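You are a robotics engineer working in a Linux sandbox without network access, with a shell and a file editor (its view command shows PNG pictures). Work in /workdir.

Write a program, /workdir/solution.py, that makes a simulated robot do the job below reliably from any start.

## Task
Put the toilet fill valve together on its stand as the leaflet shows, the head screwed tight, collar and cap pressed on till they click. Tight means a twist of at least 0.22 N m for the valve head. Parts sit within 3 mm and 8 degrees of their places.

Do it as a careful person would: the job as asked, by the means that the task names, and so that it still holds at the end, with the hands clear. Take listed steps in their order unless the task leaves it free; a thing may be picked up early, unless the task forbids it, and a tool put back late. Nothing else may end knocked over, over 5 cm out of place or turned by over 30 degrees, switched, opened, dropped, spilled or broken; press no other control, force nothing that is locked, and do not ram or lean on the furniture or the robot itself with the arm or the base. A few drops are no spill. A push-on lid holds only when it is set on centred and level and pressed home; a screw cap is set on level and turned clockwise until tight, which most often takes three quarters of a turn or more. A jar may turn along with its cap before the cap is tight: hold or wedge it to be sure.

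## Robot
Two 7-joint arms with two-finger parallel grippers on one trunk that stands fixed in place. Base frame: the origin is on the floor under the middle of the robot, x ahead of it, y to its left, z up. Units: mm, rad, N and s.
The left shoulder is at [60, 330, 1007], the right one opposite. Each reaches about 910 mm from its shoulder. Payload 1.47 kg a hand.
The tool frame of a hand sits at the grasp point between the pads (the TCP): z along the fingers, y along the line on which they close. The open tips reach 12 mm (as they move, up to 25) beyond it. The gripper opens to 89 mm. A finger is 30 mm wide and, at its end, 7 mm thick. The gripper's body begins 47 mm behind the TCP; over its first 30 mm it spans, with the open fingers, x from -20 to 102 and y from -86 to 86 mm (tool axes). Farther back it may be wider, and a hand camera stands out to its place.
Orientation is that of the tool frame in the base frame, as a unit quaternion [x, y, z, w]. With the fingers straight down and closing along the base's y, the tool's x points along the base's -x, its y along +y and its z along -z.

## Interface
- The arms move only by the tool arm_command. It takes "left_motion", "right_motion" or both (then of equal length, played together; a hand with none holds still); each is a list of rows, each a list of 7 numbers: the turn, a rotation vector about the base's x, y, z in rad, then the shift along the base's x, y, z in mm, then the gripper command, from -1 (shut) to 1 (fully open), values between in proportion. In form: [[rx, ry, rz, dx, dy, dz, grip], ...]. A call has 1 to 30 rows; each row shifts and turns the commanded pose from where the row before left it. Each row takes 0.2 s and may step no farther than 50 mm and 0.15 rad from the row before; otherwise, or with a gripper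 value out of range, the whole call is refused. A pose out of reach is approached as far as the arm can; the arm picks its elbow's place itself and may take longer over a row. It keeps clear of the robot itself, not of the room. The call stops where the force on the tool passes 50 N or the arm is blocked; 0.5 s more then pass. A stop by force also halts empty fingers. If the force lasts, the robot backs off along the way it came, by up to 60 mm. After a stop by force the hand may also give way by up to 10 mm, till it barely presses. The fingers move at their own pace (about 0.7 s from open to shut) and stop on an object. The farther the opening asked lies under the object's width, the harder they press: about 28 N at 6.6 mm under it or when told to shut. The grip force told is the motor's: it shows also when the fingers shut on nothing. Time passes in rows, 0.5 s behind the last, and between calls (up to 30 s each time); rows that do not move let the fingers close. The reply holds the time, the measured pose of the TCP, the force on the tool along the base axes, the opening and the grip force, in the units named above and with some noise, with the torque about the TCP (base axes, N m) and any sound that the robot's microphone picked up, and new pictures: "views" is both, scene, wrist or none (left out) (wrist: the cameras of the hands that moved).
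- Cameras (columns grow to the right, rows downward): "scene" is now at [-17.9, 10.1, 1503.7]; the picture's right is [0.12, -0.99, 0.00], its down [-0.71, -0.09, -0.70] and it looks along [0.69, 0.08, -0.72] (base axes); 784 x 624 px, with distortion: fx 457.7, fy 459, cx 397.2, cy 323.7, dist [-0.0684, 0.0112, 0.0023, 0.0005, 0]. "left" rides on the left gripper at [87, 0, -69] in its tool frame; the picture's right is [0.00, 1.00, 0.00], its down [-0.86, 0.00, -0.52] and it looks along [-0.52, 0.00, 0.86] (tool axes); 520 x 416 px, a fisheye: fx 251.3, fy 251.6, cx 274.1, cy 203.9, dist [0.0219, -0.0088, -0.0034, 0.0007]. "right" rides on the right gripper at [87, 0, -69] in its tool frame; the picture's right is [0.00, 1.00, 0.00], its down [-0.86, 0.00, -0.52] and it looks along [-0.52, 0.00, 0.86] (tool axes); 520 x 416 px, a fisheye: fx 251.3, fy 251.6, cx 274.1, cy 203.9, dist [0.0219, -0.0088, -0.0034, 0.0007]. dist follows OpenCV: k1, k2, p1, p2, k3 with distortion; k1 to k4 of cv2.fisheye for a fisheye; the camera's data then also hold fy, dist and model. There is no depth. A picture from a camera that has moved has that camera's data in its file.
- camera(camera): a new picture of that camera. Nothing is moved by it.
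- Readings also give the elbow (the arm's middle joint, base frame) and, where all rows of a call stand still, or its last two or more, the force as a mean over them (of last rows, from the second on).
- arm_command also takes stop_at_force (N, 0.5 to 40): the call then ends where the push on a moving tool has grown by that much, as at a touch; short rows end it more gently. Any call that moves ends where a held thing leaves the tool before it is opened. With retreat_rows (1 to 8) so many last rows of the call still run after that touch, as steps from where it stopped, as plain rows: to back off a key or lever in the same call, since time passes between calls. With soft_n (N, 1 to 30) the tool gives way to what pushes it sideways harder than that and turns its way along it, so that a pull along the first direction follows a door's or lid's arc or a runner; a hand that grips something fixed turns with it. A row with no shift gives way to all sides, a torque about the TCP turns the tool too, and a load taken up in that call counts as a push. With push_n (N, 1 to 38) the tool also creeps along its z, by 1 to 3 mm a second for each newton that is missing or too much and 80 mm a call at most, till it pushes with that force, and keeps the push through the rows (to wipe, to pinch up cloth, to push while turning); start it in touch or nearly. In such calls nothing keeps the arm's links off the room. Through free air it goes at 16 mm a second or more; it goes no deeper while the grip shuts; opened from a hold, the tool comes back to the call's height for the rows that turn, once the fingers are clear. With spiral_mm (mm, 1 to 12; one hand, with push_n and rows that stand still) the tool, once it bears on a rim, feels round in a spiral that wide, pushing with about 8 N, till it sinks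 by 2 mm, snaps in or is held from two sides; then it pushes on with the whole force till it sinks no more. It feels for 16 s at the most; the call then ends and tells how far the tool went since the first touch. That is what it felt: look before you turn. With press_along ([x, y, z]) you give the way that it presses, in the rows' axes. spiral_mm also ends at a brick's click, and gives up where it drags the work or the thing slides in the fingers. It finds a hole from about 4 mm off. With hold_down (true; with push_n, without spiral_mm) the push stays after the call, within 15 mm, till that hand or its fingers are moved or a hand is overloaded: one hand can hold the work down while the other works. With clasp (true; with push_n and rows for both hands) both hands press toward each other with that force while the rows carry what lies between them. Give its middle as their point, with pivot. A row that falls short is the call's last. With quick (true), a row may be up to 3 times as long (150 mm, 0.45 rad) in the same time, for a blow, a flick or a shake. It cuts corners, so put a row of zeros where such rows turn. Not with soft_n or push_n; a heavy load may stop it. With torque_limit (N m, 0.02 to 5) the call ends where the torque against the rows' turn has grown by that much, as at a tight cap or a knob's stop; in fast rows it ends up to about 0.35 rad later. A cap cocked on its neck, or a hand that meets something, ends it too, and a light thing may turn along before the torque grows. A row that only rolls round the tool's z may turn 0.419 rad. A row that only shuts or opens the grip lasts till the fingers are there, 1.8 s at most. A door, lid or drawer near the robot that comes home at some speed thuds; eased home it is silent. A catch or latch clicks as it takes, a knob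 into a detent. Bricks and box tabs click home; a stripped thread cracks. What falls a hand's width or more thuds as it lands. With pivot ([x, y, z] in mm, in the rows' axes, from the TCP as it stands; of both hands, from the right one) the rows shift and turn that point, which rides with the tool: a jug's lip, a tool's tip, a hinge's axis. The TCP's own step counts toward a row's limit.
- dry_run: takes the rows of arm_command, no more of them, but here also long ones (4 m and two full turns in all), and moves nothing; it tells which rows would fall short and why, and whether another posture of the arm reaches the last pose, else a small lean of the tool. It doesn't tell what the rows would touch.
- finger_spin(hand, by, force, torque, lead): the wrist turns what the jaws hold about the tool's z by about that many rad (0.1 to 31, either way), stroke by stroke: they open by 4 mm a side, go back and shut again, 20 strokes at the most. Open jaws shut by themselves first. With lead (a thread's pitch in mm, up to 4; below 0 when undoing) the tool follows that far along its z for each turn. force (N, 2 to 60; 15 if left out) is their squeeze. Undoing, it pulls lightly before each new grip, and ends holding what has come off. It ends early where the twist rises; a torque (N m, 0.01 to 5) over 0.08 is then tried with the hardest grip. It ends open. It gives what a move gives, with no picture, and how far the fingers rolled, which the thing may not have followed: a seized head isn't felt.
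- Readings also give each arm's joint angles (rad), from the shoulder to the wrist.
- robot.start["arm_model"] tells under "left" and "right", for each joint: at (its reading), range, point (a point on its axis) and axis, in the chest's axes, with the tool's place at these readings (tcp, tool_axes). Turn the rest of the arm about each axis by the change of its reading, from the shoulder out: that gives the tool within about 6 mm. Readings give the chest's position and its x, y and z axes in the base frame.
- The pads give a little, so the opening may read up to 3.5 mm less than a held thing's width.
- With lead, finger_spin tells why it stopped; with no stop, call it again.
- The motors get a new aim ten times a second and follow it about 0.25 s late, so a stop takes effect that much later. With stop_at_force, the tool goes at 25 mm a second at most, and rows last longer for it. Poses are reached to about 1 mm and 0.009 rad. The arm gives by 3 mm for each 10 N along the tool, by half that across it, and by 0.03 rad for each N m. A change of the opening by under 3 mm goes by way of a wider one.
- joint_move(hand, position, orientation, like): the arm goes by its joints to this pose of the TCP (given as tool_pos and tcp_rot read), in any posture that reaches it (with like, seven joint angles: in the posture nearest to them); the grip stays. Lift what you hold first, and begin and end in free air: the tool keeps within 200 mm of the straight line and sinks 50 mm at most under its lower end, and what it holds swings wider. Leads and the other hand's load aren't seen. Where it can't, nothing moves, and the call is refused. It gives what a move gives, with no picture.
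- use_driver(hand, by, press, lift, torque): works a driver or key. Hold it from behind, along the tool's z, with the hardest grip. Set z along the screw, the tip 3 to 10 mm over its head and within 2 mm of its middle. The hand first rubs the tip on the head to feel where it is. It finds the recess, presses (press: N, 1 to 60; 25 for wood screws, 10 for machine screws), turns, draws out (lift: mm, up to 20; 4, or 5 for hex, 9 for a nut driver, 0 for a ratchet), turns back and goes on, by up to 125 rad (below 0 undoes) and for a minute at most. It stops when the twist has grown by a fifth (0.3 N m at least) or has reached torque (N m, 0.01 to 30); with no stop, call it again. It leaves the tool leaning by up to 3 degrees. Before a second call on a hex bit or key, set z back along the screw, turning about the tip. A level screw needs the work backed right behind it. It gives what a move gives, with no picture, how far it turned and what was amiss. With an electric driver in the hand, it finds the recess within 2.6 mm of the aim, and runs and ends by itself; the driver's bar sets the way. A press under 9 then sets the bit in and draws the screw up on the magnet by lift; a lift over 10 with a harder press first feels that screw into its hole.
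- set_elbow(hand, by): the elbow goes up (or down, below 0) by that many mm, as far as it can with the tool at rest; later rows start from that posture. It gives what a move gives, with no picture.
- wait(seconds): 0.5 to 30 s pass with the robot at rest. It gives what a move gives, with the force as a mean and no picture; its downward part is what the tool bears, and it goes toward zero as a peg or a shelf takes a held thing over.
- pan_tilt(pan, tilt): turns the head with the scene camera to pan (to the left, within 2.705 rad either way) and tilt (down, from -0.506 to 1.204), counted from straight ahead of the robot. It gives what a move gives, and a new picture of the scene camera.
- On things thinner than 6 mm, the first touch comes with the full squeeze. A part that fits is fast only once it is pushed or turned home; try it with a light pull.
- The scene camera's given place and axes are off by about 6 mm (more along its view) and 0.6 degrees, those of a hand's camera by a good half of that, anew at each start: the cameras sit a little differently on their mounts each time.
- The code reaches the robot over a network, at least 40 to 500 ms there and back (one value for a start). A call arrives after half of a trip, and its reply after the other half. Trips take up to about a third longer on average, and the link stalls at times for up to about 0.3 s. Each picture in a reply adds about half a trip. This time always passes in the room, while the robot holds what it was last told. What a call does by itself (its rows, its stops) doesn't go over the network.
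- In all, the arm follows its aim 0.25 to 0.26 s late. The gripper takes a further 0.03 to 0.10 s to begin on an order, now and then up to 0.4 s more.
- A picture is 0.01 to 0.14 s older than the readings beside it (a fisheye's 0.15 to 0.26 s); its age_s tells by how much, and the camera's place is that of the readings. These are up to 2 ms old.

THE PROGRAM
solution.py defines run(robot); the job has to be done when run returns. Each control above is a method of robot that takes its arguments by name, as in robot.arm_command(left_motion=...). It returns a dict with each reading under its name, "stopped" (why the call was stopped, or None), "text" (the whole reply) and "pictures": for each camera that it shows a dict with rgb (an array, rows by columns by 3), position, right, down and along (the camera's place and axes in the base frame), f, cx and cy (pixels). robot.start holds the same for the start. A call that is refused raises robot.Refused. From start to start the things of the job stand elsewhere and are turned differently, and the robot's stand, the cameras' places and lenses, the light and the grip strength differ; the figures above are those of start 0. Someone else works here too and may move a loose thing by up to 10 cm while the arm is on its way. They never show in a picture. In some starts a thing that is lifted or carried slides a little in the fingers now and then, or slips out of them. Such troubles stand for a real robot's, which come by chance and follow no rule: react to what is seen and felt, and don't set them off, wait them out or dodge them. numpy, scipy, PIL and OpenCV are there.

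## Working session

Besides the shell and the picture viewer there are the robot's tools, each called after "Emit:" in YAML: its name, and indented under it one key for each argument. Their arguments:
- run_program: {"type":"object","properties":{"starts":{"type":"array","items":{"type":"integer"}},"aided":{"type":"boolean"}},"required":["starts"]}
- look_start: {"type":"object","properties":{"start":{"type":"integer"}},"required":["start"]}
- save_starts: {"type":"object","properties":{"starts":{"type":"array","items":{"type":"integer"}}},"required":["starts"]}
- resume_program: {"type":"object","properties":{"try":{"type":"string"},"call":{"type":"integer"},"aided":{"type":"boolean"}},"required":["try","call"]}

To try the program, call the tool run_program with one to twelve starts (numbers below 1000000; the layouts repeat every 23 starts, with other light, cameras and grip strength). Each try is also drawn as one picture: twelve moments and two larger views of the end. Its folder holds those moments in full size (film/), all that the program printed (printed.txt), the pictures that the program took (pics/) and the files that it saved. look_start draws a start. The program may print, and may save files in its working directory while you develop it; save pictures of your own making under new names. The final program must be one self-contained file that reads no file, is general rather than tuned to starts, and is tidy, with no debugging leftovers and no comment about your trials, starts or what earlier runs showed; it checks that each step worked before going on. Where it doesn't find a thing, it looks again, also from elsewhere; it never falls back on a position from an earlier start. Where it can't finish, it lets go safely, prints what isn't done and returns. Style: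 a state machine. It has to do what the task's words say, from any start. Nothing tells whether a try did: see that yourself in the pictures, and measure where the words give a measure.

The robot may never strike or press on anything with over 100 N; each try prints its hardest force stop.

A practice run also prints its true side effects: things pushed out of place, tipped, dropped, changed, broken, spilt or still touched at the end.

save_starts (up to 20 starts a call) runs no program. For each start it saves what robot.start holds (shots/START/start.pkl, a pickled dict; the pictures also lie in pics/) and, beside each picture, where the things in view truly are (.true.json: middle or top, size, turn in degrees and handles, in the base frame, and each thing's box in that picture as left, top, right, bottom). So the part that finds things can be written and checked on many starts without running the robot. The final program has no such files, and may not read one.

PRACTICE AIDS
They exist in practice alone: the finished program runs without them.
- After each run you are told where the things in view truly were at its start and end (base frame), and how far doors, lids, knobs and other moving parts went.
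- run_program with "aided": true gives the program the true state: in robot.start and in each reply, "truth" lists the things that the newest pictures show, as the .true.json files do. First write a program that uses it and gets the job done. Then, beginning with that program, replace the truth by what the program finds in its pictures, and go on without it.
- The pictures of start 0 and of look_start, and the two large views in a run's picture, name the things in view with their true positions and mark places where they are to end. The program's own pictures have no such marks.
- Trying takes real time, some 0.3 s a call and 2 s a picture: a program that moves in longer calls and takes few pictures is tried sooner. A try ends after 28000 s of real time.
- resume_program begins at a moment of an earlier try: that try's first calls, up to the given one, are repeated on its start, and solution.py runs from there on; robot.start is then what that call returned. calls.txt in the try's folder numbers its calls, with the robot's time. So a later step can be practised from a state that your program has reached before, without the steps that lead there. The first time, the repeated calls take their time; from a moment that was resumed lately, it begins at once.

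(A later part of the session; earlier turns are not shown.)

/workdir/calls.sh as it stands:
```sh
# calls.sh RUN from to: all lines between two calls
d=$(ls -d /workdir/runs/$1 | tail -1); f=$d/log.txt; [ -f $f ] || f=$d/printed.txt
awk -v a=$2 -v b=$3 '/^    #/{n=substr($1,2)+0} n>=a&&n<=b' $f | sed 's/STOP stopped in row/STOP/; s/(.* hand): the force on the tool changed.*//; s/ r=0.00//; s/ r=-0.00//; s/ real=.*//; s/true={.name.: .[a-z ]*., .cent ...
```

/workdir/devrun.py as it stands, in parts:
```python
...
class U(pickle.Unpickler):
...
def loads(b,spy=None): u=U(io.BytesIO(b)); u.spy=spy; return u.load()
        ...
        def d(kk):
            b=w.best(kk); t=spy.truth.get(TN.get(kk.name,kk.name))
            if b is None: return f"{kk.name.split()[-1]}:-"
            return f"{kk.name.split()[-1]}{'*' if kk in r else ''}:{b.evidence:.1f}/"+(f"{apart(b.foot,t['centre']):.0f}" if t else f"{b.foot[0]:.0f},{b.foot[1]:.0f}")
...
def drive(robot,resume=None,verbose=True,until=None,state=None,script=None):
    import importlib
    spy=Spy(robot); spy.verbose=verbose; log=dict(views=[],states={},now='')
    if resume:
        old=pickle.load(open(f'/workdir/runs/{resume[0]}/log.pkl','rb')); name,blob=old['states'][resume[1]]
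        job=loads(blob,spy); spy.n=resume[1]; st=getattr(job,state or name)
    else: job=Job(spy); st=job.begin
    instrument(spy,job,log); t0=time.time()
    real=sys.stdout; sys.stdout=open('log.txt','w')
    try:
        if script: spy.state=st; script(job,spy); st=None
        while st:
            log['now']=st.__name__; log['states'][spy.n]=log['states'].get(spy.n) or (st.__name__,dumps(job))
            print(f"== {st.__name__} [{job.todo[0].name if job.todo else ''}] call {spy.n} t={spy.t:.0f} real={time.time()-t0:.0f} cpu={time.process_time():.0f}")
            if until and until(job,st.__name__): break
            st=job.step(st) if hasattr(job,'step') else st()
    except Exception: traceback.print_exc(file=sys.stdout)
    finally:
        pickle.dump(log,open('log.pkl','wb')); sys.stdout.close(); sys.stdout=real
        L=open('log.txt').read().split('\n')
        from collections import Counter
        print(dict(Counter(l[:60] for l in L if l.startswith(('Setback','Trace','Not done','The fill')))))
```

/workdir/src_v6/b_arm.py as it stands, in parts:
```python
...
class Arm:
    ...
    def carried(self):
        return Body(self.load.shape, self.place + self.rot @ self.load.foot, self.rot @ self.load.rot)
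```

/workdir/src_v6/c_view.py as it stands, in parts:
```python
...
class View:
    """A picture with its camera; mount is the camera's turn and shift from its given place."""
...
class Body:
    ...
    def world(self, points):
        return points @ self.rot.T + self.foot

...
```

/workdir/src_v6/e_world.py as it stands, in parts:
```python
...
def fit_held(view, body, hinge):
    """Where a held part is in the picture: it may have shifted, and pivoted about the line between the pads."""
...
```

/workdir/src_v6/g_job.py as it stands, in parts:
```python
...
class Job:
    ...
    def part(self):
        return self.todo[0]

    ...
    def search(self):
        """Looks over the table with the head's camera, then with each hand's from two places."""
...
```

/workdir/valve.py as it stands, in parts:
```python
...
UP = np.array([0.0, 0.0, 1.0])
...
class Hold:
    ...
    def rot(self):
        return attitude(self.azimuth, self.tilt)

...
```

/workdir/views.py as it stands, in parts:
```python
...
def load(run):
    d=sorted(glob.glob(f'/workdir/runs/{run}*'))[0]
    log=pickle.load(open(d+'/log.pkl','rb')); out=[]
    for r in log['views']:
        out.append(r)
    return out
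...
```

```bash
cd /workdir; sh calls.sh 040_start55 195 224 200 | grep -v 'locate.*err=\[.*[0-9][0-9]\.'; echo; sh calls.sh 040_start76 60 100 200 | grep -v 'locate.*err=\[.*[0-9][0-9]\.'; sh calls.sh 040_start77 1 24 200
```

```text
 #195 335 r a d=[ 0. 0. 50.] p=[723.8, -60.1, 823.5] F=[-0.1, 1.1, -0.6] Tz=-0.01 w=46.4 
== offer [valve head] call 195 t=335
 #196 336 r j d=[0 0 0] p=[654.4, -21.5, 823.3] F=[-0.3, -0.5, 0.6] Tz=0.01 w=46.4 [0.476, 0.654, 0.007, 2.054, 0.021, -0.415, -0.019]
 #197 338 r a d=[ 0. 0. 134.7] p=[654.3, -21.0, 958.0] F=[-0.4, 0.8, -0.4] Tz=-0.02 w=46.4 
 #198 340 r w d=[0 0 0] p=[654.3, -20.8, 957.8] F=[0.06, 0.21, -0.26] Tz=0.01 w=46.4 
 fit_held shift=[ 0.13 0.02 -0.92] lean=0.2 support=0.55 err=[0.1 0.1 4.4] tilt=2
 locate shift=[0.1 0.19 0. ] support=0.78 err=[-0.1 0.2 -0.7] tilt=0
== insert [valve head] call 199 t=340
 #200 342 r a d=[54.7 82.6 0. ] r=0.06 p=[709.2, 62.3, 957.5] F=[0.3, -0.1, -1.2] Tz=0.0 w=46.4 
 #201 344 r a d=[ 0.1 -0.2 -14.9] p=[709.5, 61.9, 942.6] F=[2.0, -1.0, -2.1] Tz=-0.01 w=46.4 5 
 #202 346 r a d=[ 0. 0. -9.] p=[709.4, 61.9, 937.3] F=[0.6, -1.4, 0.3] Tz=-0.03 w=45.9 4 STOP 6 
 #203 348 r a d=[ 1.2 -0.1 -4. ] p=[709.4, 61.8, 937.3] F=[-4.2, -1.8, 4.5] Tz=-0.01 w=45.9 
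 #204 349 r a d=[-2.4 1.2 0. ] p=[709.3, 61.9, 937.3] F=[1.1, -1.0, 3.8] Tz=-0.02 w=45.9 
 #205 351 r a d=[ 0.6 -3. 0. ] p=[709.3, 61.8, 937.3] F=[3.7, 0.6, 3.2] Tz=-0.06 w=45.9 
 #206 352 r a d=[2.9 1.4 0. ] p=[709.7, 61.9, 937.4] F=[-4.6, -2.4, 4.7] Tz=-0.05 w=45.9 
 #207 354 r a d=[-1.4 3. 0. ] p=[709.3, 63.6, 937.1] F=[-2.2, -2.9, 4.8] Tz=-0.01 w=45.9 
 #208 355 r a d=[-3.3 -0.8 0. ] p=[709.2, 63.6, 937.1] F=[2.6, -0.4, 3.2] Tz=0.03 w=45.9 
 #209 357 r a d=[-0.2 -3.4 0. ] p=[706.8, 63.5, 937.4] F=[3.7, 3.4, 2.9] Tz=0.06 w=45.9 
 #210 358 r a d=[ 3.1 -1.5 0. ] p=[707.3, 64.0, 937.3] F=[-0.6, 3.2, 3.7] Tz=0.04 w=45.9 
 #211 360 r a d=[2.8 2. 0. ] p=[708.5, 64.3, 937.5] F=[-5.1, -0.3, 5.0] Tz=-0.01 w=45.9 
 #212 361 r a d=[-0.3 3.4 0. ] p=[710.0, 65.3, 938.0] F=[-7.3, -2.2, 6.5] Tz=-0.04 w=45.9 
 #213 363 r a d=[-3.1 1.7 0. ] p=[707.8, 65.1, 937.4] F=[-4.4, -3.8, 5.4] Tz=0.02 w=45.9 
 #214 364 r a d=[-3.2 -1.5 0. ] p=[707.4, 65.0, 937.2] F=[2.6, -0.7, 3.0] Tz=0.01 w=45.9 
 #215 366 r a d=[-0.8 -3.4 0. ] p=[706.2, 64.0, 937.8] F=[4.8, 4.6, 3.2] Tz=0.04 w=45.9 
 #216 367 r a d=[ 2. -2.9 0. ] p=[706.5, 63.8, 937.8] F=[1.9, 5.2, 2.5] Tz=0.04 w=45.9 
 #217 369 r a d=[ 3.5 -0.5 0. ] p=[707.1, 64.0, 937.5] F=[-1.6, 4.2, 2.8] Tz=0.03 w=45.9 
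Setback: the valve head does not go on.
== recover [valve head] call 217 t=369
 #218 370 r w d=[0 0 0] p=[707.0, 64.0, 937.5] F=[-1.98, 4.42, 3.61] Tz=0.02 w=45.9 
 #219 371 r a d=[-3.8 6.4 4.2] p=[706.7, 64.9, 937.3] F=[-0.6, 0.7, 0.7] Tz=0.06 w=45.9 
 #220 373 r a d=[ 0. 0. 20.] p=[706.1, 63.4, 955.7] F=[0.1, 0.4, 0.0] Tz=0.02 w=45.9 
== put_aside [valve head] call 220 t=373
== set_down [valve head] call 220 t=373
 #221 375 r a d=[ 0. 0. 21.3] p=[707.0, 63.5, 978.5] F=[-0.9, 0.6, -0.9] Tz=0.03 w=45.9 
 #222 376 r j d=[0 0 0] p=[661.9, -109.6, 978.5] F=[0.0, -1.0, -0.6] Tz=0.06 w=45.9 [0.391, 0.22, -0.033, 2.168, 0.047, -0.093, -0.037]
 #223 382 r a d=[ 0. 0. -144.6] p=[661.6, -107.3, 834.0] F=[0.3, 0.2, 0.4] Tz=0.02 w=45.9 6 
 #224 384 r w d=[0 0 0] p=[661.7, -107.3, 833.9] F=[0.15, 0.23, -0.4] Tz=0.03 w=45.9 
 [truth] moved valve stand [713.0, 64.0, 822.0] -> [708.0, 66.0, 822.0] tilt 0
 [truth] moved cone washer [713.0, 64.0, 767.0] -> [708.0, 67.0, 767.0] tilt 0
 [truth] moved lock collar [713.0, 64.0, 783.0] -> [708.0, 66.0, 783.0] tilt 0
 observe stand*:1.9/1 seal*:2.0/1 cap:2.0/0 holder:2.0/2

 #60 95 r a d=[0. 0. 0.] p=[591.4, 38.7, 938.8] F=[-0.21, 0.2, -0.07] Tz=0.0 w=88.8 
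 #61 96 r w d=[0 0 0] p=[591.4, 38.7, 938.9] F=[0.1, -0.16, -0.04] Tz=-0.01 w=88.8 
 observe stand*:2.0/0 washer*:2.0/1 collar*:2.0/1 cup*:2.0/1 filter:2.0/4 head:2.0/4 seal:2.0/4 cap*:2.0/1 holder:2.0/3
 plan cone washer right tilt=1.1 az=0.61->0.56 cost=-0.8+0.0 spot=None
== grasp [cone washer] call 62 t=96
 #63 99 r a d=[-4.1 0.9 0. ] p=[588.3, 39.0, 938.9] F=[0.4, 1.1, 0.0] Tz=-0.01 w=88.8 
 #64 101 r a d=[0. 0. 0.] p=[588.4, 39.0, 938.9] F=[0.25, -0.23, -0.11] Tz=0.05 w=56.7 
 #65 107 r a d=[ 0. 0. -136.] p=[588.1, 40.9, 802.4] F=[-0.4, -1.2, -0.1] Tz=0.0 w=56.7 5 
 #66 108 r w d=[0 0 0] p=[588.0, 40.9, 802.1] F=[0.06, -0.26, 0.09] Tz=-0.01 w=56.7 
 observe washer*:2.0/1
 #68 109 r a d=[ 0.3 -0.1 0. ] p=[588.1, 39.8, 802.0] F=[-0.3, 0.4, 0.0] Tz=0.02 w=56.7 
 #69 112 r a d=[ 0. 0. -37.] p=[587.9, 40.1, 764.4] F=[0.2, -0.1, 0.1] Tz=0.03 w=56.7 4 
 #70 113 r a d=[-0.2 -0.3 0.6] p=[588.1, 40.1, 764.8] F=[-0.1, 0.7, -0.2] Tz=-0.02 w=56.7 
 #71 114 r a d=[0. 0. 0.] p=[588.0, 40.1, 764.7] F=[-0.27, -0.1, 0.01] Tz=0.01 w=44.1 
 #72 116 r a d=[ 0. 0. 50.] p=[587.4, 39.1, 816.1] F=[0.4, 0.2, -0.7] Tz=0.01 w=44.1 
== offer [cone washer] call 72 t=116
 #73 118 r a d=[ 0. 0. 102.3] p=[586.3, 38.6, 917.1] F=[-0.6, -0.1, -0.9] Tz=-0.03 w=44.1 
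 #74 119 r j d=[0 0 0] p=[687.1, -28.8, 919.9] F=[0.4, 0.2, -0.8] Tz=-0.03 w=44.1 [0.461, 0.579, -0.017, 2.044, -0.007, -0.583, 0.01]
 #75 120 r a d=[ 0. 0. 31.] p=[687.2, -28.4, 949.1] F=[-0.1, 0.3, 1.1] Tz=0.01 w=43.4 heard: thud 
 #76 121 r w d=[0 0 0] p=[687.2, -28.3, 949.1] F=[0.18, 0.08, 0.02] Tz=-0.02 w=0.0 
 [truth] moved cone washer [597.0, 47.0, 747.0] -> [695.0, -37.0, 747.0] tilt 180
Setback: the cone washer is not in the fingers as it should be.
== recover [cone washer] call 77 t=121
 #78 122 r w d=[0 0 0] p=[687.2, -28.4, 949.1] F=[0.13, 0.23, -0.03] Tz=-0.03 w=0.0 
 #79 123 r a d=[ 0.6 0.5 -1.2] p=[687.2, -28.4, 949.1] F=[0.9, -0.2, -0.5] Tz=0.0 w=0.0 STOP 1 (right hand): the held thing left the tool; the comma 
 #80 123 r a d=[0. 0. 0.] p=[687.2, -28.4, 949.1] F=[0.25, 0.14, -0.3] Tz=0.0 w=0.0 
 #81 125 r a d=[0. 0. 0.] p=[687.2, -28.3, 949.1] F=[-0.15, -0.03, -0.18] Tz=-0.01 w=58.1 
 #82 126 r a d=[ 0. 0. 30.1] p=[685.8, -29.7, 978.2] F=[0.6, -0.1, 0.2] Tz=0.0 w=57.9 
== review [cone washer] call 82 t=126
 #83 127 r j d=[0 0 0] p=[609.4, 14.5, 950.4] F=[-0.4, 0.5, -0.6] Tz=0.01 w=57.9 [0.553, 0.394, 0.016, 2.243, 0.024, -0.595, -0.023]
 #84 128 r a d=[0. 0. 0.] p=[609.4, 14.9, 950.4] F=[-0.08, 0.04, -0.08] Tz=0.03 w=88.8 
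 #85 129 r w d=[0 0 0] p=[609.4, 14.9, 950.4] F=[-0.16, -0.22, -0.02] Tz=0.0 w=88.8 
 observe stand*:2.0/0
== inspect [cone washer] call 86 t=129
 #87 131 r w d=[0 0 0] p=[609.4, 14.9, 950.4] F=[0.14, 0.03, -0.35] Tz=-0.01 w=88.8 
 height_on_stand cone washer None stand err=[-0.3 0.4 -0.3] tilt=0 true=[695.0, -37.0, 747.0] tilt 180
 observe stand*:2.0/0 washer*:1.0/1 collar:2.0/1 cup*:2.0/1 filter:2.0/4 head:2.0/4 seal*:2.0/2 cap*:2.0/1 holder:2.0/3
== choose [cone washer] call 88 t=131
 plan cone washer left tilt=1.1 az=-0.26->-2.07 cost=3.4+0.9 spot=[587.64 43.83 739.25]
== approach [cone washer] call 88 t=131
 #89 143 r j d=[0 0 0] p=[478.2, -296.2, 1256.9] F=[-0.6, 1.0, -0.5] Tz=-0.02 w=88.8 [0.08, -0.55, 0.0, 1.955, 0.002, 1.133, -0.002]
 #90 146 l j d=[0 0 0] p=[682.9, -34.3, 948.8] F=[-0.1, -0.2, 0.4] Tz=-0.02 w=88.8 [0.759, 0.651, -0.016, 1.756, 0.963, -0.518, -0.656]
 #91 147 l a d=[ 0. 0. -10.] p=[683.2, -34.2, 939.0] F=[0.0, -0.5, 0.1] Tz=0.02 w=88.8 6 
 #92 147 l a d=[0. 0. 0.] p=[683.2, -34.3, 939.1] F=[-0.16, 0.15, -0.27] Tz=0.01 w=88.8 
 #93 148 l w d=[0 0 0] p=[683.2, -34.3, 939.1] F=[-0.06, -0.36, 0.19] Tz=-0.02 w=88.8 
 observe stand:2.0/0 washer*:1.4/1 collar:2.0/1 cup:2.0/1 filter:2.0/4 head*:2.0/7 seal:2.0/2 cap*:2.0/1 holder:2.0/3
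 plan cone washer left tilt=1.1 az=-0.37->-0.38 cost=2.2+0.0 spot=None
== grasp [cone washer] call 94 t=148
 #95 153 l a d=[1.3 2.3 0. ] r=-0.11 p=[684.8, -30.5, 937.8] F=[-0.1, -0.2, -0.8] Tz=0.0 w=88.8 
 #96 154 l a d=[0. 0. 0.] p=[684.5, -30.7, 938.3] F=[-0.1, -0.08, -0.14] Tz=0.0 w=56.9 
 #97 160 l a d=[ 0. 0. -136.] p=[682.7, -31.9, 802.3] F=[-0.3, -0.5, 1.0] Tz=0.0 w=56.9 5 
 #98 161 l w d=[0 0 0] p=[682.7, -31.7, 802.1] F=[-0.22, 0.13, 0.17] Tz=-0.03 w=56.9 
 observe washer*:2.0/1
== choose [cone washer] call 99 t=161
 plan cone washer left tilt=1.1 az=-0.26->-2.06 cost=2.1+0.9 spot=[587.64 46.73 739.25]
== approach [cone washer] call 99 t=161
 #100 169 l a d=[ 0. 0. 146.] p=[684.5, -31.0, 948.7] F=[-0.1, 0.4, 0.1] Tz=-0.01 w=56.9 
 #1 3 l s d=[0 0 0] p=[374.6, 113.5, 1092.2] F=[-0.5, -1.2, -0.8] Tz=0.01 w=88.9 
 #2 6 l j d=[0 0 0] p=[469.5, 238.4, 1257.1] F=[-0.3, 0.0, -0.1] Tz=-0.01 w=88.9 [0.216, -0.546, 0.003, 1.951, 0.002, 1.136, -0.002]
 #3 7 r s d=[0 0 0] p=[433.8, -248.1, 1059.3] F=[0.2, -0.6, 0.2] Tz=-0.01 w=88.8 
 #4 11 r j d=[0 0 0] p=[471.4, -247.2, 1256.9] F=[-0.4, -0.8, -0.5] Tz=0.01 w=88.8 [0.169, -0.548, 0.019, 1.953, 0.019, 1.133, -0.016]
== search [cone washer] call 4 t=11
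 observe stand:0.8/5 washer:0.7/6 collar:0.4/9 cup:0.9/5 filter:1.1/7 head:0.9/6 seal:1.2/6 cap:1.0/4 holder:1.1/6
 #6 14 l a d=[0. 0. 0.] p=[469.4, 238.1, 1256.9] F=[0.12, -0.15, -0.2] Tz=-0.01 w=88.9 
 #7 17 l j d=[0 0 0] p=[571.1, 278.9, 1009.9] F=[0.2, 0.1, -0.7] Tz=0.01 w=88.9 [0.115, -0.244, -0.023, 2.566, -0.045, 0.019, 0.04]
 #8 18 l w d=[0 0 0] p=[571.2, 279.1, 1010.1] F=[-0.08, 0.17, -0.05] Tz=-0.01 w=88.9 
 observe stand*:1.5/4 washer*:1.6/4 collar*:1.2/5 cup*:1.6/4 filter*:1.9/4 head*:1.5/4 seal*:2.0/4 cap*:1.7/4 holder*:2.0/6
 #10 21 l j d=[0 0 0] p=[588.5, 111.2, 1009.8] F=[-0.9, -0.2, 0.4] Tz=-0.01 w=88.9 [0.339, -0.051, 0.054, 2.365, 0.0, 0.028, 0.005]
 #11 22 l w d=[0 0 0] p=[588.5, 111.5, 1010.0] F=[-0.35, -0.03, 0.12] Tz=-0.01 w=88.9 
 observe stand*:2.0/4 washer*:2.0/6 collar*:1.5/5 cup*:2.0/4 filter*:2.0/4 head*:2.0/3 seal*:2.0/4 cap*:2.0/5 holder*:2.0/4
 #13 26 l j d=[0 0 0] p=[589.3, 111.2, 974.9] F=[0.7, -0.6, -0.1] Tz=-0.03 w=88.9 [0.337, 0.087, 0.058, 2.059, -0.014, 0.597, 0.014]
 #14 27 l w d=[0 0 0] p=[589.3, 111.3, 974.9] F=[-0.11, 0.07, -0.15] Tz=0.01 w=88.9 
 observe stand*:2.0/4
 #16 30 l j d=[0 0 0] p=[607.6, 26.3, 975.1] F=[0.2, -1.2, 0.3] Tz=-0.05 w=88.9 [0.637, 0.37, -0.033, 1.623, -0.401, 0.969, 1.22]
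 #17 31 l w d=[0 0 0] p=[608.2, 26.6, 974.9] F=[-0.01, 0.12, 0.06] Tz=-0.01 w=88.9 
 observe stand*:2.0/4
 #19 36 l j d=[0 0 0] p=[662.8, 159.2, 974.8] F=[0.2, 0.1, 0.3] Tz=0.03 w=88.9 [0.129, 0.372, 0.051, 1.62, 0.391, 0.972, -1.208]
 #20 37 l w d=[0 0 0] p=[662.9, 159.0, 975.0] F=[0.13, 0.12, -0.06] Tz=0.0 w=88.9 
 [truth] moved valve stand [699.0, 62.0, 822.0] -> [683.0, 13.0, 822.0] tilt 0
 observe stand*:0.6/4
 #22 38 r a d=[0. 0. 0.] p=[471.5, -247.0, 1256.7] F=[-0.14, -0.05, 0.08] Tz=-0.01 w=88.8 
 #23 41 l j d=[0 0 0] p=[478.3, 295.6, 1257.0] F=[0.0, -1.0, 0.5] Tz=0.02 w=88.9 [0.079, -0.548, 0.002, 1.953, 0.005, 1.134, -0.005]
 #24 43 r j d=[0 0 0] p=[529.2, -229.0, 1010.5] F=[0.1, -0.2, 0.1] Tz=0.0 w=88.8 [0.194, -0.368, 0.026, 2.67, 0.045, 0.04, -0.033]
```

```bash
cd /workdir; cat > spir2.py <<'E'
import re,glob,sys,numpy as np
for f in sorted(glob.glob('runs/0[234]*/log.txt')):
    L=open(f).read().split('\n')
    for i,l in enumerate(L):
        if l.startswith('== insert'):
            j=i+1
            while j<len(L) and not L[j].startswith('=='): j+=1
            seg=L[i+1:j]; k=[n for n,x in enumerate(seg) if re.search(r'-9\. *\]',x)]
            if not k: continue
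            rest=[x for x in seg[k[0]+1:] if x.startswith('    #')]
            if len(rest)>=3:
                F=np.array([[float(v) for v in re.search(r'F=\[(.*?)\]',x).group(1).split(',')] for x in rest])[:8]
                print(f[5:-8],l.split('call')[0][10:],' '.join(f"{np.hypot(a,b):.1f}@{np.degrees(np.arctan2(b,a)):.0f}/{c:.1f}" for a,b,c in F))
E
python3 spir2.py
```

```text
028_start12 [valve head]  3.3@-160/4.0 2.6@-59/-0.1 0.7@-117/-0.9
028_start14 [cone washer]  6.3@172/7.5 1.8@-84/0.0 1.8@-74/0.6
028_start14 [valve head]  1.9@152/4.3 0.7@-124/-0.2 4.9@113/0.5 2.1@76/-1.0
032_start10  4.7@-173/5.3 3.4@-116/5.7 1.3@122/0.3 1.7@97/-1.3
037_start55 [float cup]  2.1@31/2.1 3.9@23/1.7 0.6@90/3.2 1.7@50/3.5 2.7@6/-1.1 2.1@31/-1.2
037_start58 [valve head]  3.1@-165/4.8 3.5@-2/3.8 2.0@57/5.5 5.0@174/5.4 6.2@-144/5.4 2.6@-58/4.7 5.7@31/2.9 3.8@76/4.9
037_start64 [valve head]  4.1@155/4.1 1.1@-85/-0.4 0.6@-51/-0.7
037_start65 [inlet filter]  4.8@178/6.3 3.2@-166/5.4 3.0@152/4.5 4.7@167/4.6 4.7@-132/4.5 2.8@-63/2.9 2.9@22/2.1 2.6@121/2.0
037_start67 [valve head]  2.1@-163/4.4 0.8@-40/3.1 1.6@180/-3.1 1.3@86/-0.5
040_start55 [valve head]  4.6@-157/4.5 1.5@-42/3.8 3.7@9/3.2 5.2@-152/4.7 3.6@-127/4.8 2.6@-9/3.2 5.0@43/2.9 3.3@101/3.7
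040_start65 [inlet filter]  6.3@174/7.6 1.8@-43/0.2 2.7@-75/1.3
040_start72 [cone washer]  5.4@143/4.2 2.3@-56/-0.4 2.9@-34/0.7
040_start74 [inlet filter]  5.7@-144/6.2 2.0@-93/4.8 1.9@-12/-0.3 2.0@-53/0.1
040_start74 [valve seal]  4.1@-146/4.0 3.3@-110/4.4 1.0@0/0.8 1.1@56/0.4
040_start76 [lock collar]  1.9@171/3.8 2.5@23/-0.5 1.7@40/-1.9
```

```bash
cd /workdir; export OMP_NUM_THREADS=1; cat src/c_view.py | sed -n 1,247p; cat dev.py | head -40
```

```text
# ---------------------------------------------------------------- pictures

def finger_tip(width):
    """How far the finger tips reach beyond the TCP at an opening."""
    return np.sqrt(55.0 ** 2 - (width / 2 - 8.9) ** 2) - 30.0


def box(xs, ys, zs):
    return np.stack(np.meshgrid(xs, ys, zs, indexing="ij"), -1).reshape(-1, 3).astype(float)


def pick_pixels(image, pixels):
    """Values of an image at an array of pixel places."""
    flat = pixels.reshape(len(pixels), -1, 2).astype(np.float32)
    return cv2.remap(image, flat, None, cv2.INTER_LINEAR).reshape(pixels.shape[:-1] + image.shape[2:])


class View:
    """A picture with its camera; mount is the camera's turn and shift from its given place."""

    def __init__(self, picture, mount=np.zeros(6), arm=None):
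        self.image = cv2.GaussianBlur(picture["rgb"].astype(np.float32), (0, 0), 0.6)
        self.given = (np.array(picture["position"], float),
                      np.array([picture["right"], picture["down"], picture["along"]], float))
        self.focal = np.array([picture["f"], picture.get("fy", picture["f"])])
        self.centre = np.array([picture["cx"], picture["cy"]])
        self.dist = np.array(picture.get("dist", np.zeros(5)), float)
        self.fisheye = picture.get("model") == "fisheye"
        self.remount(mount)
        self.free = self.free_pixels(arm)

    def remount(self, mount):
        place, axes = self.given
        self.place, self.axes = place + mount[3:] @ axes, turn(mount[:3]) @ axes

    def project(self, points):
        local = (points - self.place) @ self.axes.T
        flat, k = local[..., :2], self.dist
        if self.fisheye:
            angle = np.arctan2(np.linalg.norm(flat, axis=-1), local[..., 2])[..., None]
            flat = unit(flat) * angle * np.polyval([*k[3::-1], 1], angle ** 2)
        else:
            flat = np.clip(flat / np.maximum(local[..., 2:], 1.0), -2, 2)
            square = np.sum(flat ** 2, axis=-1, keepdims=True)
            skew = k[[3, 2]]
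            flat = flat * (np.polyval([k[4], k[1], k[0], 1], square) + 2 * (flat @ skew)[..., None]) + square * skew
        return flat * self.focal + self.centre

    def free_pixels(self, arm):
        """One where the picture shows the room, not the lens's rim or the camera's own hand."""
        free = np.zeros(self.image.shape[:2], np.float32)
        free[3:-3, 3:-3] = 1
        if self.fisheye:
            rows, columns = np.indices(free.shape)
            free[np.hypot(columns - self.centre[0], rows - self.centre[1]) > 1.05 * self.focal[0]] = 0
        if arm is not None:
            half, tip = arm.width / 2, finger_tip(arm.width)
            finger = box((-16, 16), (half - 0.5, half + 13), (tip + 1, tip - 40))
            link = np.r_[box((-18, 18), (max(half - 6, 6), half + 18), (tip - 34,)), box((-18, 18), (8, 90), (-62,))]
            for corners in (finger, finger * [1, -1, 1], link, link * [1, -1, 1], box((-20, 29), (-55, 55), (-45, -90))):
                between = np.linspace(corners[:, None], corners[None], 7).reshape(-1, 3)
                pixels = self.project(between @ arm.rot.T + arm.place)
                cv2.fillConvexPoly(free, cv2.convexHull(pixels.round().astype(np.int32)), 0)
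        return free


# ---------------------------------------------------------------- round things and their outlines

class Shape:
    """A solid of revolution: its section as (radius, height) corners, and the corners that show as rims."""

    def __init__(self, section, rims):
        self.section, self.rims = np.array(section, float), np.array(rims, float)
        self.radius, self.height = self.section.max(0)
        self.solid = np.zeros((int(self.height * 4) + 9, int(self.radius * 4) + 9), np.uint8)
        cv2.fillPoly(self.solid, [(self.section * 4 + [0, 4]).round().astype(np.int32)], 1)
        self.solid = cv2.erode(self.solid, np.ones((5, 5), np.uint8))

    def rim_lines(self):
        """Points on the rims, and the rims' directions there."""
        ring = np.array([heading(angle) for angle in np.linspace(0, 2 * np.pi, 60, endpoint=False)])
        points = np.concatenate([ring * radius + UP * height for radius, height in self.rims])
        return points, np.cross(UP, points)

    def side_lines(self, eye):
        """Points on the lines where an eye sees the outer walls end, and the lines' directions."""
        points, ways = [np.zeros((0, 3))], [np.zeros((0, 3))]
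        for (radius, height), (wider, higher) in zip(self.section, np.diff(self.section, axis=0)):
            grazing = (radius + wider * (eye[2] - height) / max(higher, 1)) / np.hypot(*eye[:2])
            for side in (1, -1) if higher > 5 and abs(grazing) < 0.9 else ():
                out = heading(bearing((0, 0), eye) + side * np.arccos(grazing))
                shares = np.linspace(0.1, 0.9, int(higher / 1.5))[:, None]
                points.append(out * (radius + wider * shares) + UP * (height + higher * shares))
                ways.append(out * wider + UP * higher + 0 * shares)
        return np.concatenate(points), np.concatenate(ways)

    def holds(self, points):
        """Which of these points, in the shape's own frame, lie inside it."""
        column = np.minimum(np.hypot(points[..., 0], points[..., 1]) * 4, self.solid.shape[1] - 1)
        row = np.clip(points[..., 2] * 4 + 4.5, 0, self.solid.shape[0] - 1)
        return self.solid[row.astype(int), column.astype(int)] > 0


@dataclass
class Body:
    """A shape with the middle of its foot at a place, its axis along the last column of rot."""
    shape: Shape
    foot: np.ndarray
    rot: np.ndarray = field(default_factory=lambda: np.eye(3))

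    def world(self, points):
        return points @ self.rot.T + self.foot

    def within(self, origin, axes):
        """The same body in another frame."""
        return Body(self.shape, (self.foot - origin) @ axes, axes.T @ self.rot)

    def screen(self, points, eye):
        """For each point, the height on the body that an eye sees in its stead, or -1 if the point is not hidden."""
        ways, size = unit(eye - points), np.hypot(self.shape.radius, self.shape.height / 2)
        nearest = np.sum((self.world(UP * self.shape.height / 2) - points) * ways, 1, keepdims=True)
        first, last = np.maximum(nearest - size, 0.5), np.maximum(nearest + size, 0.5)
        depths = first + (last - first) * np.linspace(1, 0, int(40 + size / 2)) ** 1.5
        rays = (points[:, None] + ways[:, None] * depths[..., None] - self.foot) @ self.rot
        inside = self.shape.holds(rays)
        return np.where(inside.any(1), rays[np.arange(len(rays)), inside.argmax(1), 2], -1)

    def hides(self, points, eye):
        return self.screen(points, eye) > -1

    def lowest(self):
        """The height of its lowest point."""
        rise = self.rot[2, 2]
        return self.foot[2] + (self.shape.section @ [-np.sqrt(max(1 - rise ** 2, 0)), rise]).min()

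    def outline(self, view, others=()):
        """Visible points of its edges, in its own frame, and the edges' normals in the picture."""
        points, ways = self.shape.rim_lines()
        if abs(self.rot[2, 2]) < 0.9:
            points, ways = map(np.concatenate, zip((points, ways), self.shape.side_lines((view.place - self.foot) @ self.rot)))
        pixels = view.project(self.world(points))
        along = unit(view.project(self.world(points + 0.01 * ways)) - pixels)
        seen = pick_pixels(view.free, pixels) > 0.99
        for body in (self, *others):
            seen &= ~body.hides(self.world(points), view.place)
        return points[seen], along[seen, ::-1] * [1, -1]


def contrast(view, pixels, normals):
    """Change of colour across a line through each pixel, as a share of the brightness there."""
    ahead, behind = (pick_pixels(view.image, pixels + side * normals) for side in (0.6, -0.6))
    return np.linalg.norm(ahead - behind, axis=-1) / np.sqrt(60 * (ahead + behind).mean(-1) + 600)


def nearest_edges(view, pixels, normals, reach):
    """The edge near each pixel along its normal, and a weight for it."""
    offsets = np.arange(-reach - 0.5, reach + 0.6, 0.5)
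    steps = contrast(view, pixels[:, None] + normals[:, None] * offsets[:, None], normals[:, None])
    before, middle, after = steps[:, :-2], steps[:, 1:-1], steps[:, 2:]
    peaks = middle * (middle >= before) * (middle > after) * np.exp(-(offsets[1:-1] / reach) ** 2)
    best = np.arange(len(pixels)), peaks.argmax(1)
    bend = np.minimum(before + after - 2 * middle, -1e-6)[best]
    found = offsets[1:-1][best[1]] + np.clip(0.25 * (before - after)[best] / bend, -0.25, 0.25)
    weights = np.clip((middle[best] - 0.025) / 0.1, 0, 1) * (peaks[best] > 0)
    return pixels + normals * found[:, None], weights


def edge_score(view, body, others=()):
    """How well a body's outline lies on edges, from 0 to 1."""
    points, normals = body.outline(view, others)
    if len(points) < 12:
        return 0.0
    return float(nearest_edges(view, view.project(body.world(points)), normals, 1.5)[1].mean())


def edge_length(view, body, others):
    """How much more of a body's outline lies on edges than chance would have it, in lengths of its girth."""
    points, normals = body.outline(view, others)
    if len(points) < 12:
        return -1.0
    pixels, slack = view.project(body.world(points)), max(1, 250 / np.linalg.norm(view.place - body.foot))
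    edges, weights = nearest_edges(view, pixels, normals, 1.5 * slack)
    close = np.exp(-0.5 * np.sum((edges - pixels) ** 2, 1) / (0.6 * slack) ** 2)
    return float((weights * close - 0.3) @ np.hypot(points[:, 0], points[:, 1])) / body.shape.radius / 60


def ripple(view, body, count):
    """How clearly so many teeth show round the bore at a body's foot, from 0 to 1."""
    if (view.place - body.foot) @ body.rot[:, 2] > 0:
        return 0.0
    angles, bore = np.linspace(0, 2 * np.pi, 128, endpoint=False), body.shape.rims[:, 0].min()
    rings = np.array([[heading(angle) * (bore + out) for angle in angles] for out in (-0.7, 0, 0.7)])
    shades = pick_pixels(view.image, view.project(body.world(rings))).mean((0, 2))
    waves = np.abs(np.fft.rfft(shades)) / (shades.sum() + 1)
    return float(np.clip((waves[count] - 1.5 * waves[[count - 3, count - 2, count + 2, count + 3]].mean() - 0.003) / 0.008, 0, 1))


def best_shift(view, bodies, others, reach):
    """The level shift of these bodies, up to reach, that lays their outlines best on edges."""
    outlines = [body.outline(view, [b for b in (*bodies, *others) if b is not body]) for body in bodies]
    points = np.concatenate([body.world(outline[0]) for body, outline in zip(bodies, outlines)])
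    normals = np.concatenate([outline[1] for outline in outlines])
    if len(points) < 12:
        return np.zeros(3)
    steps = np.linspace(-reach, reach, 2 * int(min(reach * 1.5, 20)) + 1)
    shifts = box(steps, steps, [0])
    pixels = view.project(points + shifts[:, None])
    scores = np.tanh(contrast(view, pixels, normals) / 0.12) * pick_pixels(view.free, pixels)
    return shifts[scores.mean(1).argmax()]


def softened(misses):
    """Misses in pixels, scaled for a least-squares fit so that the large ones count for little."""
    return 0.5 * np.sign(misses) * np.sqrt(np.log1p((misses / 0.4) ** 2))


def fit_outlines(arrange, slack, others=()):
    """Fits parameters, each expected within its slack of zero, so that outlines lie on edges.

    arrange(parameters) gives a list of (view, bodies). Returns the parameters and
    the share of the outlines that found an edge.
    """
    slack = np.asarray(slack, float)
    values, support = np.zeros(len(slack)), 0.0

    def sightings(parameters):
        return [(view, body, bodies) for view, bodies in arrange(parameters) for body in bodies]

    def misses(parameters):
        return [np.sum((view.project(body.world(points)) - edges) * normals, 1)
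                for (view, body, _), (points, normals, edges, _) in zip(sightings(parameters), matches)]

    for reach in (3.0, 2.0, 1.5, 1.5):
        matches = []
        for view, body, bodies in sightings(values):
            points, normals = body.outline(view, [b for b in (*bodies, *others) if b is not body])
            found = nearest_edges(view, view.project(body.world(points)), normals, reach) if len(points) else (normals, [])
            matches.append((points, normals, *found))
        weights = np.concatenate([match[3] for match in matches])
        if weights.sum() < 10:
            return values, 0.0
        values = least_squares(lambda v: np.r_[softened(np.concatenate(misses(v)) * weights), v / slack],
                               values, x_scale=slack, max_nfev=12).x
        support = float(np.mean((np.abs(np.concatenate(misses(values))) < 0.8) & (weights > 0.15)))
    return values, support

import sys,pickle,json; sys.path.insert(0,'/workdir')
from valve import *
import layouts
np.set_printoptions(precision=2,suppress=True,linewidth=200)
class FakeArm:
    """tool pose from a hand camera's given place"""
    def __init__(s,pic,width=88.6):
        A=np.array([pic['right'],pic['down'],pic['along']])
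        T=np.array([[0,1,0],[-0.8554,0,-0.5179],[-0.5179,0,0.8554]])
        s.rot=A.T@T; s.place=np.array(pic['position'])-s.rot@[87,0,-69]; s.width=width
def draw(view,bodies,others=(),size=380,margin=1.25,gamma=0.7):
    P=[]
    for b in bodies:
        pts,n=b.outline(view,[o for o in (*bodies,*others) if o is not b]); P.append(view.project(b.world(pts)))
    P=np.concatenate(P)
    if not len(P): P=view.project(bodies[0].foot[None])
    c=(P.min(0)+P.max(0))/2; r=max(np.ptp(P,axis=0).max()/2*margin,20); s=size/2/r
    M=np.array([[s,0,size/2-s*c[0]],[0,s,size/2-s*c[1]]])
    im=view.image.copy(); im[...,2]+=(1-view.free)*25
    im=cv2.warpAffine(im,M,(size,size),flags=cv2.INTER_CUBIC)
    im=np.clip((np.clip(im,0,255)/255.)**gamma*255,0,255).astype(np.uint8)
    for p in P@M[:,:2].T+M[:,2]: cv2.circle(im,(int(p[0]*8),int(p[1]*8)),8,(0,255,0),-1,cv2.LINE_AA,3)
    return im
def sheet(ims,out='m.png',cols=5):
    ims=list(ims)+[ims[0]*0]*(-len(ims)%cols)
    cv2.imwrite(out,np.vstack([np.hstack(ims[i:i+cols]) for i in range(0,len(ims),cols)])[:,:,::-1])
```

```bash
cd /workdir; export OMP_NUM_THREADS=1; cat > sag.py <<'E'
import glob,pickle,sys,multiprocessing as mp
from devrun import *
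def one(d):
    out=[]
    log=pickle.load(open(d+'/log.pkl','rb'))
    for v in log['views']:
        if v['state']!='offer': continue
        job=loads(v['job']); arm=job.arm
        if arm.load is None or arm.width<4: continue
        pic=dict(v['pic']); pic['rgb']=cv2.imdecode(pic['rgb'],1); view=View(pic,arm.mount,arm)
        t=v['truth'].get(job.part.name); b=arm.carried(); r=[]
        if not t: continue
        e=b.world(UP*b.shape.height/2)-t['centre']
        for sag in (0,3,6,9):
            f,s=fit_held(view,replace(b,foot=b.foot-UP*sag),arm.rot[:,1]); r.append((s,f.world(UP*b.shape.height/2)-t['centre']))
        best=int(np.argmax([x[0] for x in r]))
        out.append((best>0 or abs(e[2])>2.2,f"{d[5:]} {v['n']} {job.part.name:12} tilt {job.give.tilt} prior {e.round(1)} t{t['tilt']} sup {np.round([x[0] for x in r],2)} err0 {r[0][1].round(1)} best {r[best][1].round(1)}"))
    return out
with mp.Pool(2) as p:
    R=sum(p.map(one,sorted(glob.glob('runs/037_*')+glob.glob('runs/040_*'))),[])
print(len(R))
for f,l in R:
    if f: print(l)
E
time python3 sag.py
```

```text
206
037_start50 69 cone washer  tilt 1.1 prior [ 1.1  0.6 -2. ] t2 sup [0.44 0.37 0.43 0.46] err0 [ 0.8  0.6 -2.2] best [  1.4   0.8 -11.3]
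037_start50 166 inlet filter tilt 1.1 prior [ 0.7  0.4 -1.1] t1 sup [0.47 0.72 0.74 0.63] err0 [ 0.  -0.1 -1.1] best [ 1.9  0.8 -7. ]
037_start52 204 inlet filter tilt 1.1 prior [ 0.5  0.1 -1.3] t1 sup [0.73 0.75 0.56 0.42] err0 [ 0.9  0.4 -1.6] best [ 1.6  0.5 -4.1]
037_start55 172 inlet filter tilt 1.1 prior [-0.7 -0.3 -1.5] t0 sup [0.7  0.74 0.55 0.59] err0 [-0.4  0.1 -1.6] best [ 0.2  0.3 -4.2]
037_start55 204 valve head   tilt 0.85 prior [-0.  -0.6  1.8] t0 sup [0.66 0.72 0.67 0.44] err0 [-0.2 -0.3  0.7] best [-0.3 -0.5 -1. ]
037_start55 206 valve head   tilt 0.85 prior [-0.  -0.6  1.8] t0 sup [0.65 0.73 0.7  0.42] err0 [-0.2 -0.3  0.6] best [-0.2 -0.5 -1. ]
037_start55 339 valve seal   tilt 0.85 prior [-0.1  0.1  0.5] t0 sup [0.5  0.94 1.   0.65] err0 [-0.6 -0.7  0.4] best [-0.   0.6 -5.5]
037_start55 341 valve seal   tilt 0.85 prior [-0.1  0.1  0.5] t0 sup [0.47 0.94 1.   0.65] err0 [-0.7 -0.8  0.4] best [-0.   0.5 -5.5]
037_start58 201 inlet filter tilt 1.1 prior [-0.8  0.1 -1. ] t1 sup [0.78 0.86 0.7  0.5 ] err0 [-0.3 -0.3 -1.3] best [ 0.4 -0.1 -3.8]
037_start58 447 valve cap    tilt 1.1 prior [-0.4  0.4 -0.8] t0 sup [0.85 0.87 0.55 0.4 ] err0 [-0.7  0.2 -0.2] best [ 1.1  0.5 -3.4]
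037_start60 198 inlet filter tilt 1.1 prior [-0.7 -0.5 -0.2] t0 sup [0.71 0.89 0.76 0.52] err0 [-0.7 -0.7 -0.4] best [ 0.1 -0.5 -3.1]
037_start62 209 inlet filter tilt 1.1 prior [ 0.1 -1.  -0.9] t1 sup [0.7  0.85 0.58 0.4 ] err0 [ 0.5 -0.3 -1.1] best [ 1.1 -0.9 -3.6]
037_start64 168 inlet filter tilt 1.1 prior [ 0.5  0.6 -1.3] t1 sup [0.77 0.83 0.58 0.48] err0 [-0.   0.6 -1.4] best [ 0.7  0.1 -4. ]
037_start64 327 valve seal   tilt 0.85 prior [ 0.1  0.3 -0.8] t1 sup [0.83 1.   0.92 0.64] err0 [ 0.4  0.1 -0.9] best [ 0.3  0.4 -3.8]
037_start65 72 cone washer  tilt 1.1 prior [ 0.3  0.4 -3.1] t0 sup [0.58 0.55 0.51 0.47] err0 [-0.4 -0.8 -2.2] best [-0.4 -0.8 -2.2]
037_start65 126 lock collar  tilt 1.1 prior [ 0.2 -0.2 -2.7] t0 sup [0.62 0.56 0.47 0.37] err0 [ 0.5 -1.  -1.7] best [ 0.5 -1.  -1.7]
037_start65 128 lock collar  tilt 1.1 prior [ 0.2 -0.2 -2.7] t0 sup [0.62 0.57 0.43 0.36] err0 [ 0.5 -1.  -1.7] best [ 0.5 -1.  -1.7]
037_start65 161 float cup    tilt 1.1 prior [ 0.3  0.3 -2.8] t0 sup [0.81 0.58 0.37 0.33] err0 [ 0.5 -0.8 -2.5] best [ 0.5 -0.8 -2.5]
037_start65 191 inlet filter tilt 0.3 prior [-0.2 -0.1 -2.5] t0 sup [0.79 0.61 0.48 0.44] err0 [-1.1 -0.5 -2.5] best [-1.1 -0.5 -2.5]
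037_start65 231 valve head   tilt 0.85 prior [-0.1  0.5 -2.4] t0 sup [0.78 0.56 0.41 0.43] err0 [ 0.1 -0.2 -1.8] best [ 0.1 -0.2 -1.8]
037_start65 379 valve seal   tilt 1.1 prior [-0.4 -0.1 -3. ] t0 sup [1.   0.8  0.67 0.79] err0 [ 0.4 -1.3 -3. ] best [ 0.4 -1.3 -3. ]
037_start65 381 valve seal   tilt 1.1 prior [-0.4 -0.1 -3. ] t0 sup [1.   0.76 0.71 0.71] err0 [ 0.5 -1.3 -2.9] best [ 0.5 -1.3 -2.9]
037_start65 414 valve cap    tilt 1.1 prior [-0.2 -0.5 -3.1] t0 sup [0.69 0.84 0.48 0.48] err0 [-0.8 -1.  -2.3] best [ 0.9 -1.6 -5.1]
037_start68 166 inlet filter tilt 1.1 prior [-0.7 -0.4 -0.9] t0 sup [0.75 0.8  0.69 0.48] err0 [-0.4 -1.3 -1.1] best [ 0.3 -0.9 -3.6]
037_start68 332 valve seal   tilt 1.1 prior [-0.2 -0.  -0.9] t0 sup [0.92 1.   0.8  0.69] err0 [ 0.2  0.1 -1.1] best [ 0.9 -0.2 -3.9]
040_start55 167 inlet filter tilt 1.1 prior [-0.9 -0.3 -1.8] t0 sup [0.74 0.83 0.55 0.49] err0 [-0.5  0.1 -1.8] best [ 0.3  0.3 -4.5]
040_start55 199 valve head   tilt 0.85 prior [-0.1  0.1  5.3] t2 sup [0.55 0.69 0.73 0.59] err0 [0.1 0.1 4.4] best [-0.3  0.2 -0. ]
040_start57 181 inlet filter tilt 1.1 prior [-0.1  0.6 -0.8] t0 sup [0.79 0.79 0.56 0.49] err0 [-0.1 -0.5 -0.8] best [ 0.7 -0.6 -3.5]
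040_start57 374 valve seal   tilt 0.45 prior [ 0.   0.1 -1.3] t1 sup [0.61 0.69 0.56 0.66] err0 [-0.4 -0.6 -1.4] best [-1.5 -0.7 -4.2]
040_start57 376 valve seal   tilt 0.45 prior [ 0.   0.1 -1.3] t1 sup [0.65 0.68 0.5  0.74] err0 [-0.4 -0.5 -1.4] best [ -2.6  -1.2 -10.4]
040_start61 79 cone washer  tilt 1.1 prior [-0.2  0.8 -2.4] t0 sup [0.56 0.43 0.45 0.38] err0 [ 0.7 -0.2 -1.9] best [ 0.7 -0.2 -1.9]
040_start61 81 cone washer  tilt 1.1 prior [-0.1  0.8 -2.3] t0 sup [0.53 0.45 0.44 0.38] err0 [ 0.7 -0.2 -1.9] best [ 0.7 -0.2 -1.9]
040_start61 189 inlet filter tilt 1.1 prior [ 0.6  0.5 -2.9] t0 sup [0.86 0.75 0.53 0.51] err0 [ 0.5  0.8 -2.8] best [ 0.5  0.8 -2.8]
040_start61 220 valve head   tilt 1.1 prior [ 0.5 -0.3 -2.7] t0 sup [0.66 0.58 0.47 0.47] err0 [ 1.1  0.1 -1.9] best [ 1.1  0.1 -1.9]
040_start65 74 cone washer  tilt 1.1 prior [ 0.2  0.1 -2.9] t0 sup [0.61 0.52 0.47 0.49] err0 [-0.6 -0.6 -1.8] best [-0.6 -0.6 -1.8]
040_start65 108 lock collar  tilt 1.1 prior [ 0.3 -0.2 -2.5] t0 sup [0.65 0.57 0.5  0.38] err0 [ 0.4 -1.2 -1.4] best [ 0.4 -1.2 -1.4]
040_start65 110 lock collar  tilt 1.1 prior [ 0.3 -0.2 -2.5] t0 sup [0.64 0.57 0.5  0.39] err0 [ 0.4 -1.2 -1.3] best [ 0.4 -1.2 -1.3]
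040_start65 154 float cup    tilt 1.1 prior [ 0.9  0.5 -2.3] t0 sup [0.72 0.47 0.36 0.3 ] err0 [-0.3 -0.3 -1.3] best [-0.3 -0.3 -1.3]
040_start65 187 inlet filter tilt 0.3 prior [-0.7  0.1 -2.7] t0 sup [0.71 0.61 0.44 0.42] err0 [-1.6 -0.6 -2.7] best [-1.6 -0.6 -2.7]
040_start65 189 inlet filter tilt 0.3 prior [-0.7  0.1 -2.7] t0 sup [0.7  0.61 0.37 0.43] err0 [-1.6 -0.6 -2.6] best [-1.6 -0.6 -2.6]
040_start65 224 valve head   tilt 0.85 prior [ 0.  -0.1 -2.7] t0 sup [0.77 0.59 0.42 0.46] err0 [-0.1 -0.6 -2.2] best [-0.1 -0.6 -2.2]
040_start65 226 valve head   tilt 0.85 prior [ 0.  -0.1 -2.7] t0 sup [0.78 0.6  0.39 0.44] err0 [-0.1 -0.6 -2.1] best [-0.1 -0.6 -2.1]
040_start65 390 valve seal   tilt 1.1 prior [ 0.8  0.3 -3. ] t2 sup [1.   0.81 0.73 0.85] err0 [ 0.8 -0.7 -3. ] best [ 0.8 -0.7 -3. ]
040_start65 422 valve cap    tilt 1.1 prior [ 0.8 -0.2 -2.2] t0 sup [0.78 0.85 0.48 0.46] err0 [ 0.3 -1.  -1.2] best [ 2.  -1.5 -4.3]
040_start65 424 valve cap    tilt 1.1 prior [ 0.7 -0.2 -2.2] t0 sup [0.78 0.89 0.53 0.49] err0 [ 0.3 -1.  -1.1] best [ 2.  -1.6 -4.2]
040_start69 204 inlet filter tilt 1.1 prior [-0.5 -0.9 -1.1] t0 sup [0.81 0.91 0.57 0.6 ] err0 [ 0.5 -0.4 -1.3] best [ 1.1 -0.  -3.8]
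040_start70 171 inlet filter tilt 1.1 prior [-1.1 -0.3 -1.5] t0 sup [0.71 0.75 0.68 0.44] err0 [-0.3 -0.  -1.7] best [ 0.3 -0.5 -4.3]
040_start71 169 inlet filter tilt 1.1 prior [ 0.1  0.1 -0.8] t1 sup [0.67 0.78 0.72 0.38] err0 [ 0.3  0.1 -1.1] best [ 1.  -0.2 -3.7]
040_start71 356 valve seal   tilt 0.85 prior [ 1.5  1.6 -1.6] t2 sup [0.88 1.   0.75 0.42] err0 [-0.1 -0.1 -1.7] best [ 0.2  0.6 -4.6]
040_start71 358 valve seal   tilt 0.85 prior [ 1.9  1.9 -1.5] t2 sup [0.62 0.88 0.81 0.44] err0 [ 1.1  1.  -1.6] best [ 0.4 -0.  -4.5]
040_start72 237 valve head   tilt 0.85 prior [ 0.2  0.7 -0.5] t0 sup [0.74 0.75 0.49 0.49] err0 [ 0.8  0.9 -0.7] best [ 0.7  0.8 -2.4]
040_start74 176 inlet filter tilt 1.1 prior [ 0.2 -0.1  0.6] t0 sup [0.71 0.74 0.78 0.65] err0 [ 0.5 -0.7  0.4] best [ 1.9  0.2 -5.2]
040_start74 215 valve head   tilt 0.85 prior [ 0.2  0.2 -0.9] t1 sup [0.76 0.77 0.46 0.43] err0 [ 0.4 -0.3 -0.9] best [ 0.3 -0.3 -2.3]
040_start76 218 float cup    tilt 1.1 prior [-0.7 -0.8 -0.7] t0 sup [0.74 0.78 0.38 0.36] err0 [ 0.  -0.3 -0.1] best [ 0.8  0.3 -1.9]
040_start76 249 inlet filter tilt 1.1 prior [-0.2  0.1 -0.5] t0 sup [0.73 0.76 0.49 0.46] err0 [-0.2  0.1 -0.7] best [ 0.6  0.3 -3.2]
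040_start76 447 valve seal   tilt 1.1 prior [ 0.6 -0.2 -1.3] t1 sup [0.86 1.   0.92 0.62] err0 [ 0.6  0.9 -1.5] best [ 1.3  0.4 -4.4]
040_start76 479 valve cap    tilt 1.1 prior [ 0.1  0.4 -0.8] t3 sup [0.72 0.89 0.73 0.59] err0 [-0.2 -0.2 -1.4] best [ 0.3  0.4 -3.2]
040_start77 416 valve seal   tilt 1.1 prior [ 0.7 -0.1 -1.3] t1 sup [0.96 1.   0.81 0.67] err0 [ 1.  -0.1 -1.5] best [ 1.6 -0.  -4.2]
040_start79 170 inlet filter tilt 1.1 prior [ 0.8 -0.  -0.7] t1 sup [0.71 0.77 0.7  0.37] err0 [ 1.  -0.7 -0.9] best [ 1.5 -1.2 -3.5]
040_start79 199 valve head   tilt 1.1 prior [ 0.9 -0.6 -0.8] t0 sup [0.65 0.67 0.55 0.47] err0 [ 0.6 -0.3 -0.4] best [ 1.  -0.5 -3.2]
040_start79 201 valve head   tilt 1.1 prior [ 1.  -0.6 -0.8] t0 sup [0.66 0.68 0.56 0.49] err0 [ 0.7 -0.4 -0.4] best [ 1.  -0.6 -3.2]
real	0m17.275s
user	0m31.369s
sys	0m0.656s
```

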